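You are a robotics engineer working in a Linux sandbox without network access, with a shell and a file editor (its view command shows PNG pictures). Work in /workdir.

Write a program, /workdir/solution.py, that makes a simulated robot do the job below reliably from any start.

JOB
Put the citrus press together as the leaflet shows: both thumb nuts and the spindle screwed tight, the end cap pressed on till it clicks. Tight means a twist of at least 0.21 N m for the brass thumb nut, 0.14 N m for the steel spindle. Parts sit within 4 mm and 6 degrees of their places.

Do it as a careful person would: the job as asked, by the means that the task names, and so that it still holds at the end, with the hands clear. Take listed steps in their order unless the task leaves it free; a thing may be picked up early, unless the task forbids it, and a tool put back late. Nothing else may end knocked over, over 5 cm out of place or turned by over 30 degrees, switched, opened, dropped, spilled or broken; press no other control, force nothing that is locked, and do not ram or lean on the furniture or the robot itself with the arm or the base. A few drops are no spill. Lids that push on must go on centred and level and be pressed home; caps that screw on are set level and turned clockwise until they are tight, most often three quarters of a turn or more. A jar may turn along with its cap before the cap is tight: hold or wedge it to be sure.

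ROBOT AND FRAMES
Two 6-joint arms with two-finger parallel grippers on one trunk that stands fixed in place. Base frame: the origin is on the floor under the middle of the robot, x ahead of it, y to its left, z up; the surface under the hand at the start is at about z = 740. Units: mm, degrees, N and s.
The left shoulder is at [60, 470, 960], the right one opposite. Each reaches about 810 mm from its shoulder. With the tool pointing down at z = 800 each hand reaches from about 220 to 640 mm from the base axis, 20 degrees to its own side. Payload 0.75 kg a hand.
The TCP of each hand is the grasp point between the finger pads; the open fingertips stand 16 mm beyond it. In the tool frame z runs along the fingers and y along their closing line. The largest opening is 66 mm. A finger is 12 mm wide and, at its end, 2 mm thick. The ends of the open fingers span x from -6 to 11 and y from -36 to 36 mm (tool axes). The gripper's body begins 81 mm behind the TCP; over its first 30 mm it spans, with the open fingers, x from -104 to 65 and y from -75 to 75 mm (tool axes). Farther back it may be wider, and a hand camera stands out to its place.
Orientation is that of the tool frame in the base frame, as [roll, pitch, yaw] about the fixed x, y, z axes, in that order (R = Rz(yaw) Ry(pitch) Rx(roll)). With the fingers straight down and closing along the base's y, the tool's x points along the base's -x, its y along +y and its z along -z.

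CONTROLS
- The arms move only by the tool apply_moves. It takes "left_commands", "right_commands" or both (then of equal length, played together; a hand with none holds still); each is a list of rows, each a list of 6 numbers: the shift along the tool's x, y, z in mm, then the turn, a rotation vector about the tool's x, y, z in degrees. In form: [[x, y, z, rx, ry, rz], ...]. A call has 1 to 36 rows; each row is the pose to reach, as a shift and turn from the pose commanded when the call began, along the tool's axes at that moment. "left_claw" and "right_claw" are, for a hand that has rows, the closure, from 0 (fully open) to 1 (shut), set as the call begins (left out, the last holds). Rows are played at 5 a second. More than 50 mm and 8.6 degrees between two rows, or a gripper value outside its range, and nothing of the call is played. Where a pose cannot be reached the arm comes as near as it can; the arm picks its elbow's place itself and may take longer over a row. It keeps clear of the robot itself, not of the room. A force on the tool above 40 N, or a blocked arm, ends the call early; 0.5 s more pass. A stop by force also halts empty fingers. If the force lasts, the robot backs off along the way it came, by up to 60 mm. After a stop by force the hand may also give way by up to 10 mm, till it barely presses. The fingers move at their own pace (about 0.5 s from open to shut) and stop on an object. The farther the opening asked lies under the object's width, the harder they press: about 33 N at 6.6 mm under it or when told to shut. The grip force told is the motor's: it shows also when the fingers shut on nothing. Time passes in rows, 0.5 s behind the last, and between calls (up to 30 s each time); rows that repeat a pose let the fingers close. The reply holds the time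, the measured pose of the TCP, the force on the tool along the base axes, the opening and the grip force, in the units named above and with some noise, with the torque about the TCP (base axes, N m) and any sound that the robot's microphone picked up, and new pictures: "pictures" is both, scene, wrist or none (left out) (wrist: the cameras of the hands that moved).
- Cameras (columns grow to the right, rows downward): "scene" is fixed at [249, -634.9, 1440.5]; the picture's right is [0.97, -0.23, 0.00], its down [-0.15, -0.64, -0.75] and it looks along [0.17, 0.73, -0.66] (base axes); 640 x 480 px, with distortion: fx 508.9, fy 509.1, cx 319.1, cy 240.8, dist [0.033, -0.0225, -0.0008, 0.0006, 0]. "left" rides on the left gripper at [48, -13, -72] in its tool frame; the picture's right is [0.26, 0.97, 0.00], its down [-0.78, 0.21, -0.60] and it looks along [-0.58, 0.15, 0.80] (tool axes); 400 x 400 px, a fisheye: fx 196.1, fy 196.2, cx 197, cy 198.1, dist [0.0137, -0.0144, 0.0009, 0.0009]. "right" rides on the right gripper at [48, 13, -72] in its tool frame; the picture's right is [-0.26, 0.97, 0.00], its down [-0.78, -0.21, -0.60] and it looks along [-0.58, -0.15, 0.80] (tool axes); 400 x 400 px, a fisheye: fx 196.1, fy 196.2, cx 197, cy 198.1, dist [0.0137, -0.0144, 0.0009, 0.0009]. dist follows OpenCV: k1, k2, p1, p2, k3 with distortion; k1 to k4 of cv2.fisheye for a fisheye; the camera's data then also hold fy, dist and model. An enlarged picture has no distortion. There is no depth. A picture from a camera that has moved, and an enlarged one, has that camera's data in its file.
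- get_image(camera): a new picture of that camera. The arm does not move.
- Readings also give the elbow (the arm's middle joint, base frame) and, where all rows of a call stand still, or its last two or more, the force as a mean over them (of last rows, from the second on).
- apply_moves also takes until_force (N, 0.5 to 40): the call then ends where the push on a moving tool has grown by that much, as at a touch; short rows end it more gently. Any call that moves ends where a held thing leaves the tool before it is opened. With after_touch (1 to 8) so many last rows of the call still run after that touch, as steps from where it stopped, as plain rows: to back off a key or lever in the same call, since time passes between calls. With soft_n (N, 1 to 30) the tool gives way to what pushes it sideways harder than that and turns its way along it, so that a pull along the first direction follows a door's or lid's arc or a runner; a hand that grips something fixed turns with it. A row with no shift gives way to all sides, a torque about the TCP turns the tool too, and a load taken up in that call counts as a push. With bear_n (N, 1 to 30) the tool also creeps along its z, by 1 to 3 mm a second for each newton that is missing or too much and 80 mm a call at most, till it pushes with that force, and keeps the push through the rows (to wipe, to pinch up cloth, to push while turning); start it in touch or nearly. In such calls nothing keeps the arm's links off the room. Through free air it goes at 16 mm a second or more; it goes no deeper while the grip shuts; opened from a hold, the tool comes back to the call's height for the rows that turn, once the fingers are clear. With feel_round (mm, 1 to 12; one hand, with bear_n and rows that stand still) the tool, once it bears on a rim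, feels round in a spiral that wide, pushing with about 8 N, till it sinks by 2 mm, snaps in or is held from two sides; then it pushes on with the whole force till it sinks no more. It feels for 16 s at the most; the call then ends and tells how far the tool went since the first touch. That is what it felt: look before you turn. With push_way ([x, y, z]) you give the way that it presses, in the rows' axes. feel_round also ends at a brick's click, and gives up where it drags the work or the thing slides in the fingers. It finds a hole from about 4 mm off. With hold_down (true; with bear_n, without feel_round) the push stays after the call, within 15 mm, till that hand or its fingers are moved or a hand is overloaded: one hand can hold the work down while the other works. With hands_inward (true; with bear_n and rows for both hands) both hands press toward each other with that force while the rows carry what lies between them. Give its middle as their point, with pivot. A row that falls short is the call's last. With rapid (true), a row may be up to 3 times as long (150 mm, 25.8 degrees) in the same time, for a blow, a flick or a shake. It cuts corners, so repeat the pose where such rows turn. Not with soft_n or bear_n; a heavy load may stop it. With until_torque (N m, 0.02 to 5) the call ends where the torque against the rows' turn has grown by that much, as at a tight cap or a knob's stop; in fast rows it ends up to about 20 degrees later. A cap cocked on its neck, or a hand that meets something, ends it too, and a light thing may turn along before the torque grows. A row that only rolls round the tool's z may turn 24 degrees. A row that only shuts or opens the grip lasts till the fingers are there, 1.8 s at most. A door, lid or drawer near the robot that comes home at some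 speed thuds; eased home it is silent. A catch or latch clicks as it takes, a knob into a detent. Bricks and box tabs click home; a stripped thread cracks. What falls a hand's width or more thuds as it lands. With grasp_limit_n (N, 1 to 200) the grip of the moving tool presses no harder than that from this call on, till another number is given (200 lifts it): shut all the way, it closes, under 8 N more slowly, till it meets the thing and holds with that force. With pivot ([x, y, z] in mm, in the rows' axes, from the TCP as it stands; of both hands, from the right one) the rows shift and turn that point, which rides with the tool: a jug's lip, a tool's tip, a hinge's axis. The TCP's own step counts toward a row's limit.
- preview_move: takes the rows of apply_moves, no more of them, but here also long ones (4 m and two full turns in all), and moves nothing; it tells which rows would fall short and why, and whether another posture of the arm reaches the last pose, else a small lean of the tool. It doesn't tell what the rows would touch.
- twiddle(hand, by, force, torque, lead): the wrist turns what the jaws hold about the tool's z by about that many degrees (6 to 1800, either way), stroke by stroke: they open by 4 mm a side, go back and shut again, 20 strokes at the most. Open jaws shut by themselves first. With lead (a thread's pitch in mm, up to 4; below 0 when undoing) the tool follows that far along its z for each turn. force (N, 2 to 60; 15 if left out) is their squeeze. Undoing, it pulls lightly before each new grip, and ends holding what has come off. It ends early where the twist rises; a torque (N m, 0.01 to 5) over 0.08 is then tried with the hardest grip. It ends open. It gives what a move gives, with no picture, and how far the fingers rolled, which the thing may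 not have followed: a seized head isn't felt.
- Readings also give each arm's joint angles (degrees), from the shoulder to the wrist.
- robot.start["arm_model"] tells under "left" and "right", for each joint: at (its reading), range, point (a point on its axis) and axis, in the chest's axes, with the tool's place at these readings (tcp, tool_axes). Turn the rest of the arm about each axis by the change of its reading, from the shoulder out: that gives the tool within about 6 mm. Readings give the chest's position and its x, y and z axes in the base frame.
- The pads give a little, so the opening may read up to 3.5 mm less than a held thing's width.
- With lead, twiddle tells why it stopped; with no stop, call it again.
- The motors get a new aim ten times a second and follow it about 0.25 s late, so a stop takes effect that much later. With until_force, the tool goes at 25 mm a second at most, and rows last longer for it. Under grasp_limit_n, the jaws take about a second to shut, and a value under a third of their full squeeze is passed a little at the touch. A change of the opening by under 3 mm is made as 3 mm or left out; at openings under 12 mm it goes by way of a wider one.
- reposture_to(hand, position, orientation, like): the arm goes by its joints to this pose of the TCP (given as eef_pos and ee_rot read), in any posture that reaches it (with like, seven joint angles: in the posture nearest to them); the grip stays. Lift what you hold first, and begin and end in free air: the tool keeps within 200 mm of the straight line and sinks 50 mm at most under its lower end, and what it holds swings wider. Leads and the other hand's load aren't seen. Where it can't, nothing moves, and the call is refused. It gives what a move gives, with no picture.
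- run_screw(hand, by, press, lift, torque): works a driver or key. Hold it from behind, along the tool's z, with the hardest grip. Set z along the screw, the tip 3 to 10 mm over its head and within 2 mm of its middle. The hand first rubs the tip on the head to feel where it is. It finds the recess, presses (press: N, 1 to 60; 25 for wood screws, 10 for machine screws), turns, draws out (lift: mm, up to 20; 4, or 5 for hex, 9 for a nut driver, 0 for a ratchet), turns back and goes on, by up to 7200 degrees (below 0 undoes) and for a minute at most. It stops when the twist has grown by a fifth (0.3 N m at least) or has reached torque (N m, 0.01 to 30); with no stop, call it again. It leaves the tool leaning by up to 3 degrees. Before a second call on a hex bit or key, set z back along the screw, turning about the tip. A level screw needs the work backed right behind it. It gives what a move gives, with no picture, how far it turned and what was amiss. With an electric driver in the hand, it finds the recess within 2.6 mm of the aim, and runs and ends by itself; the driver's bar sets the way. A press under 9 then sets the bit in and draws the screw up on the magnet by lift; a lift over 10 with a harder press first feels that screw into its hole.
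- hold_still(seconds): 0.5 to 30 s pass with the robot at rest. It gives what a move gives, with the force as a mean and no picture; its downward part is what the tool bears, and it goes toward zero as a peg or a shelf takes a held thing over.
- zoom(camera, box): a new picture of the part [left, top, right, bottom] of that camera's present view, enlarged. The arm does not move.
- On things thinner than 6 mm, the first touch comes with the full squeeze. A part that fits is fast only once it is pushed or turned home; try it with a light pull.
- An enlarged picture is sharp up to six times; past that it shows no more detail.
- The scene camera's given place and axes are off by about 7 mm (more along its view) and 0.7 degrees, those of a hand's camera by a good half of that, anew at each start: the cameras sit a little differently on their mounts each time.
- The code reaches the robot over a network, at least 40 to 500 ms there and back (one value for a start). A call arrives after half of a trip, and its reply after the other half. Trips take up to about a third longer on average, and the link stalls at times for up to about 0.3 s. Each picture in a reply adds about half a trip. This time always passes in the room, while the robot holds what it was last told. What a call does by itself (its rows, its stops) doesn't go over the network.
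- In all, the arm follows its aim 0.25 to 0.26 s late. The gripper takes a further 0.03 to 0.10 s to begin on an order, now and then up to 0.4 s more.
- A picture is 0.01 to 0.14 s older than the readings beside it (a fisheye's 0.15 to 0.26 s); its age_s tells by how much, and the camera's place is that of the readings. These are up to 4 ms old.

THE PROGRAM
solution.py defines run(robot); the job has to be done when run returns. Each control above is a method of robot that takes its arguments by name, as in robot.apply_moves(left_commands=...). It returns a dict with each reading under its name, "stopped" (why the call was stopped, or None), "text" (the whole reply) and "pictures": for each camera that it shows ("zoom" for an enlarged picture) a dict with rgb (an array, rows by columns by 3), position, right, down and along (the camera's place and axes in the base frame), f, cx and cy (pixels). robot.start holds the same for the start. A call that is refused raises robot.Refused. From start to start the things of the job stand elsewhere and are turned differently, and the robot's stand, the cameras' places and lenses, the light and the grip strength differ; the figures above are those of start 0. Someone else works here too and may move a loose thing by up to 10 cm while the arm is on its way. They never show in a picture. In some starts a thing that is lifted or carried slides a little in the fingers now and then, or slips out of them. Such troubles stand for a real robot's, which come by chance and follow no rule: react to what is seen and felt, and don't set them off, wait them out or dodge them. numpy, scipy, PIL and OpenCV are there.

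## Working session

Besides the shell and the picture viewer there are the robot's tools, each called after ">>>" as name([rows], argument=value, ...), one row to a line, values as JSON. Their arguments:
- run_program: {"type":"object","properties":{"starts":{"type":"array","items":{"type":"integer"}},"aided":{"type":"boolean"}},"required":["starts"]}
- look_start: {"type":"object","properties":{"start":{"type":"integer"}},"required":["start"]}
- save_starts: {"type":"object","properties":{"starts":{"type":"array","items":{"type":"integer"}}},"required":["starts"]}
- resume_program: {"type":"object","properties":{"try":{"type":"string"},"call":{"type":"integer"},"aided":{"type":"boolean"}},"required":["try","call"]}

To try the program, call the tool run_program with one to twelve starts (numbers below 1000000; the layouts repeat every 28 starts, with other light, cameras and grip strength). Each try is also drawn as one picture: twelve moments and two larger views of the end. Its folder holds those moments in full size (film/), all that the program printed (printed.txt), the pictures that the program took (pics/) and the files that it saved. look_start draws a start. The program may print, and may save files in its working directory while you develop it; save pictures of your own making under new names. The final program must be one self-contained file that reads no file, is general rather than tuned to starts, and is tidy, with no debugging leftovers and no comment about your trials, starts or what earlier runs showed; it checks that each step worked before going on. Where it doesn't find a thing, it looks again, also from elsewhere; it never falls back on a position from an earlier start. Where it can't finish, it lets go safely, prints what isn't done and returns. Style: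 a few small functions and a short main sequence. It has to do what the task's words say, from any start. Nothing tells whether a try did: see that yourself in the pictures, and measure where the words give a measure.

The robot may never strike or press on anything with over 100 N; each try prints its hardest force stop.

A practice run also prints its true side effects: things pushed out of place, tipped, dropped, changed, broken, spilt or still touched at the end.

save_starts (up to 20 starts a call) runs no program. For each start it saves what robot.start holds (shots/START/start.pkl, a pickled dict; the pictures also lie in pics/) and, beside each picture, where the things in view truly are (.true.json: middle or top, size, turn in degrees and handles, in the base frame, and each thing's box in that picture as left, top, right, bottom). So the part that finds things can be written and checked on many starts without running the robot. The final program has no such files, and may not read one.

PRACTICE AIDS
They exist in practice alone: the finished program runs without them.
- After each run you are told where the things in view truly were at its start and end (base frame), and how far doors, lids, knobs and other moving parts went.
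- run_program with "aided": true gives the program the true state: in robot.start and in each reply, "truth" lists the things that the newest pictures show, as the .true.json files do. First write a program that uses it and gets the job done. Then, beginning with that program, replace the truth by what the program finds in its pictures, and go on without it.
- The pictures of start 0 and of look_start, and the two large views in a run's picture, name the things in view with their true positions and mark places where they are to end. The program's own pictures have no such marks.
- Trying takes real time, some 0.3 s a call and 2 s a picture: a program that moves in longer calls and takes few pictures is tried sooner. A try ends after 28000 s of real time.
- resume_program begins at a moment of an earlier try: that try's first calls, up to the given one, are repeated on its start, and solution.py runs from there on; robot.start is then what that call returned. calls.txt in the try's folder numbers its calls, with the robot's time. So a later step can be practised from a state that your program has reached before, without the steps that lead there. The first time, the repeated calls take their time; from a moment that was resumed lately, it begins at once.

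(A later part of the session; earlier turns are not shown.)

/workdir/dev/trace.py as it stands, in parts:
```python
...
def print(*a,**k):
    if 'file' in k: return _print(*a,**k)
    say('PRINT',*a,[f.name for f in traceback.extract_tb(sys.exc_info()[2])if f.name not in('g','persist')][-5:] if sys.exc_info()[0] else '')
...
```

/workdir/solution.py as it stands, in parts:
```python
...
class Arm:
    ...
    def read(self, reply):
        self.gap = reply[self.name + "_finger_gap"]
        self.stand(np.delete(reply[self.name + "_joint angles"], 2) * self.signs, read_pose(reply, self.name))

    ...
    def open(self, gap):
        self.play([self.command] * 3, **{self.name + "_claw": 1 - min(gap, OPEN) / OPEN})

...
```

View /workdir/runs/043_start84/film.png

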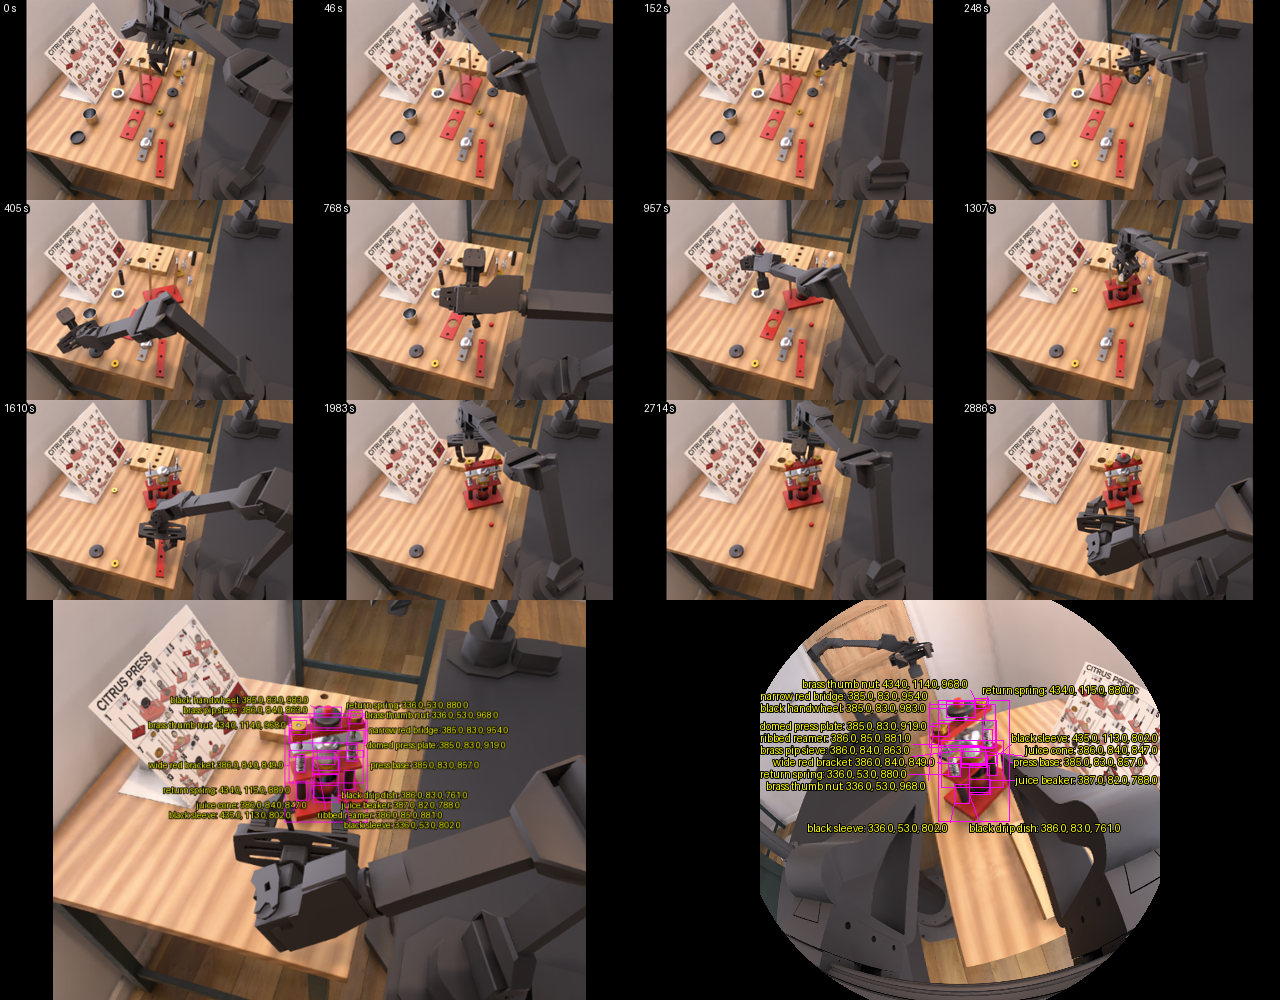

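View /workdir/runs/043_start93/film.png

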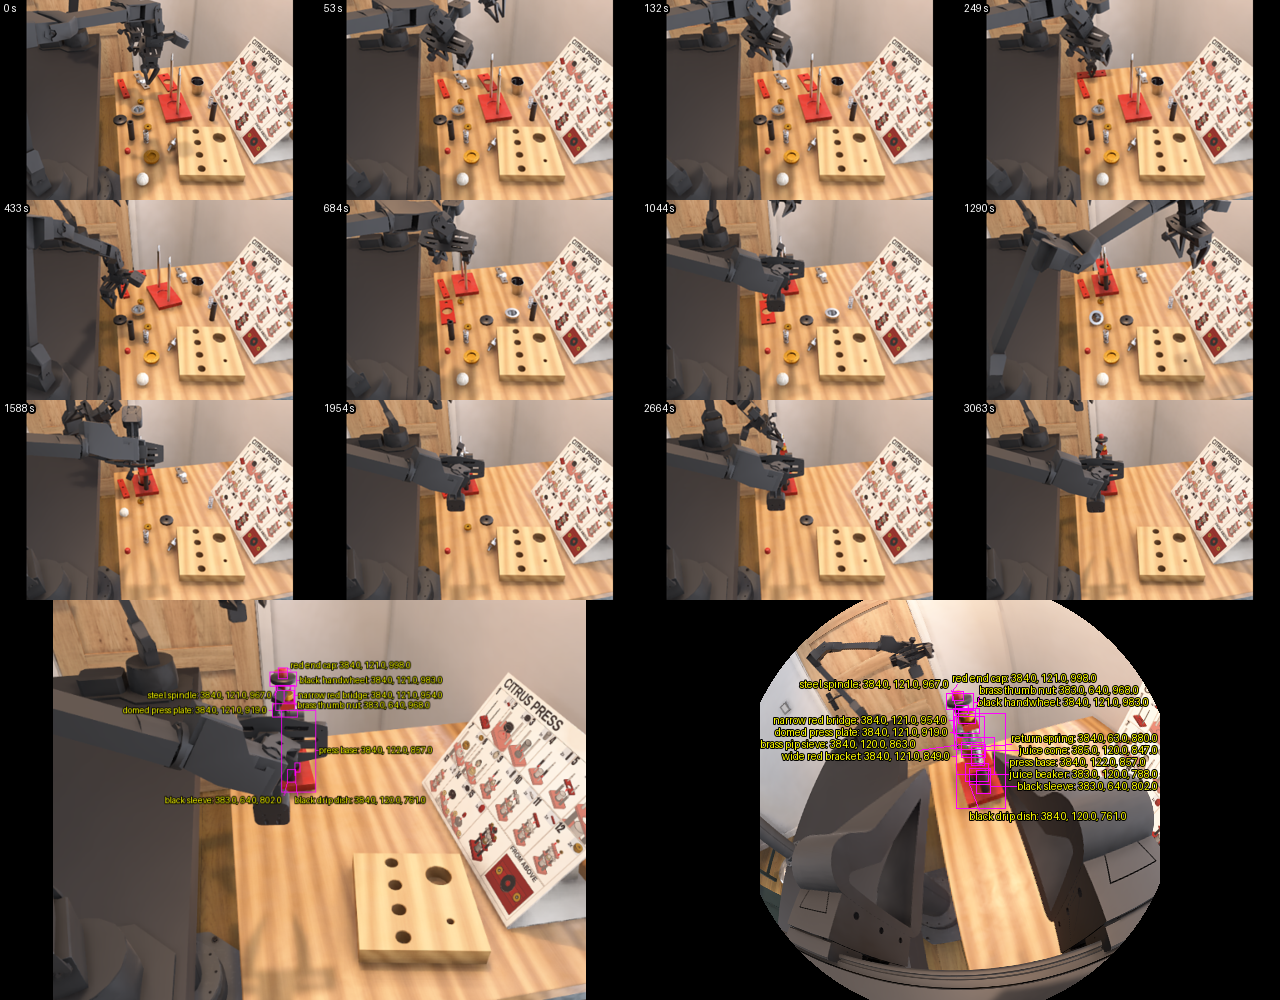

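```bash
cd /workdir; python3 -c "import ast,sys; ast.parse(open('solution.py').read()); print('parses')"; grep -nE "open\(|pickle|truth|imwrite|\.save\(|np\.load|start ?[0-9]+|TODO|debug" solution.py | head; cmp solution.py runs/043_start96/solution.py && echo "same as last run"; tail -70 solution.py
```

```text
parses
985:    def open(self, gap):
1722:    arm.open(hold.opening)
1783:    arm.open(arm.hold.opening)
2176:    arm.open(hold.opening)
2235:    arm.open(0)
2242:    arm.open(OPEN)
2292:        arm.open(arm.hold.opening)
same as last run
TRIES = 9


def unthread(arm):
    """Lifts the held part straight off the columns if it is on them; one that jams is to stay there."""
    world, thing = arm.world, arm.held
    if thing.kind.bounds.beyond(carry(inv(thing.pose) @ world.base.pose, np.vstack(COLUMN_SKINS))).min() < 0:
        try:
            arm.go(raised(arm.pose, TABLE + TIP + 15 - carry(thing.pose, thing.kind.skin)[:, 2].min()), step=5, until_force=20)
        except Trouble:
            world.belief.attach(thing, world.table, spread(2, 3))
            arm.held = None


def get_clear(arm):
    """After trouble: takes the hand out of where it is, and puts down what it still holds."""
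    if arm.held and arm.gap < arm.hold.width / 2:
        arm.world.lose(arm.held)
        arm.held = None
    elif arm.held:
        unthread(arm)
    world, thing = arm.world, arm.held
    if not thing and arm.hold:
        arm.open(arm.hold.opening)
    if arm.way_out is None or norm(twist(arm.pose, arm.way_out)) > 10:
        with contextlib.suppress(Trouble):
            lift_out(arm)
    if thing:
        sees(arm, thing)
        arm.hold = copy.copy(arm.hold)
        arm.hold.pose = inv(thing.local)
        options = (visits(world, thing, spot)(arm, arm.hold) for some in (slice(40), slice(40, 300))
                   for lean in (0, 90, 20, 40, 180) for spot in spots(world, thing, (), lean)[some])
        if (visit := next(filter(None, options), None)) is None:
            raise Trouble(f"there is no place to put the {thing.kind.name} down")
        put_down(arm, visit)
    stand_by(arm)


def persist(world, task, *arguments):
    """Does a task; after trouble it clears the hands, looks round and tries again."""
    for attempt in range(TRIES):
        world.leeway = np.clip(attempt - 1, 0, 3)
        try:
            if attempt:
                for arm in world.arms:
                    get_clear(arm)
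                find_base(world)
                look_round(world)
            return task(world, *arguments)
        except Trouble as trouble:
            print("Trouble:", trouble)
            world.failed += [world.trying] * (3 if isinstance(trouble, FellShort) else 1)
    raise Trouble("too many tries")


def run(robot):
    world, left = World(robot), list(STEPS)
    try:
        survey(world)
        persist(world, bring_base_near)
        while left:
            persist(world, *left[0])
            del left[0]
        print("The press is put together.")
    except Trouble as trouble:
        for arm in world.arms:
            with contextlib.suppress(Trouble):
                get_clear(arm)
        print(f"Given up ({trouble}). Not done:", ", ".join(place.kind.name for _, place, *_ in left))
```

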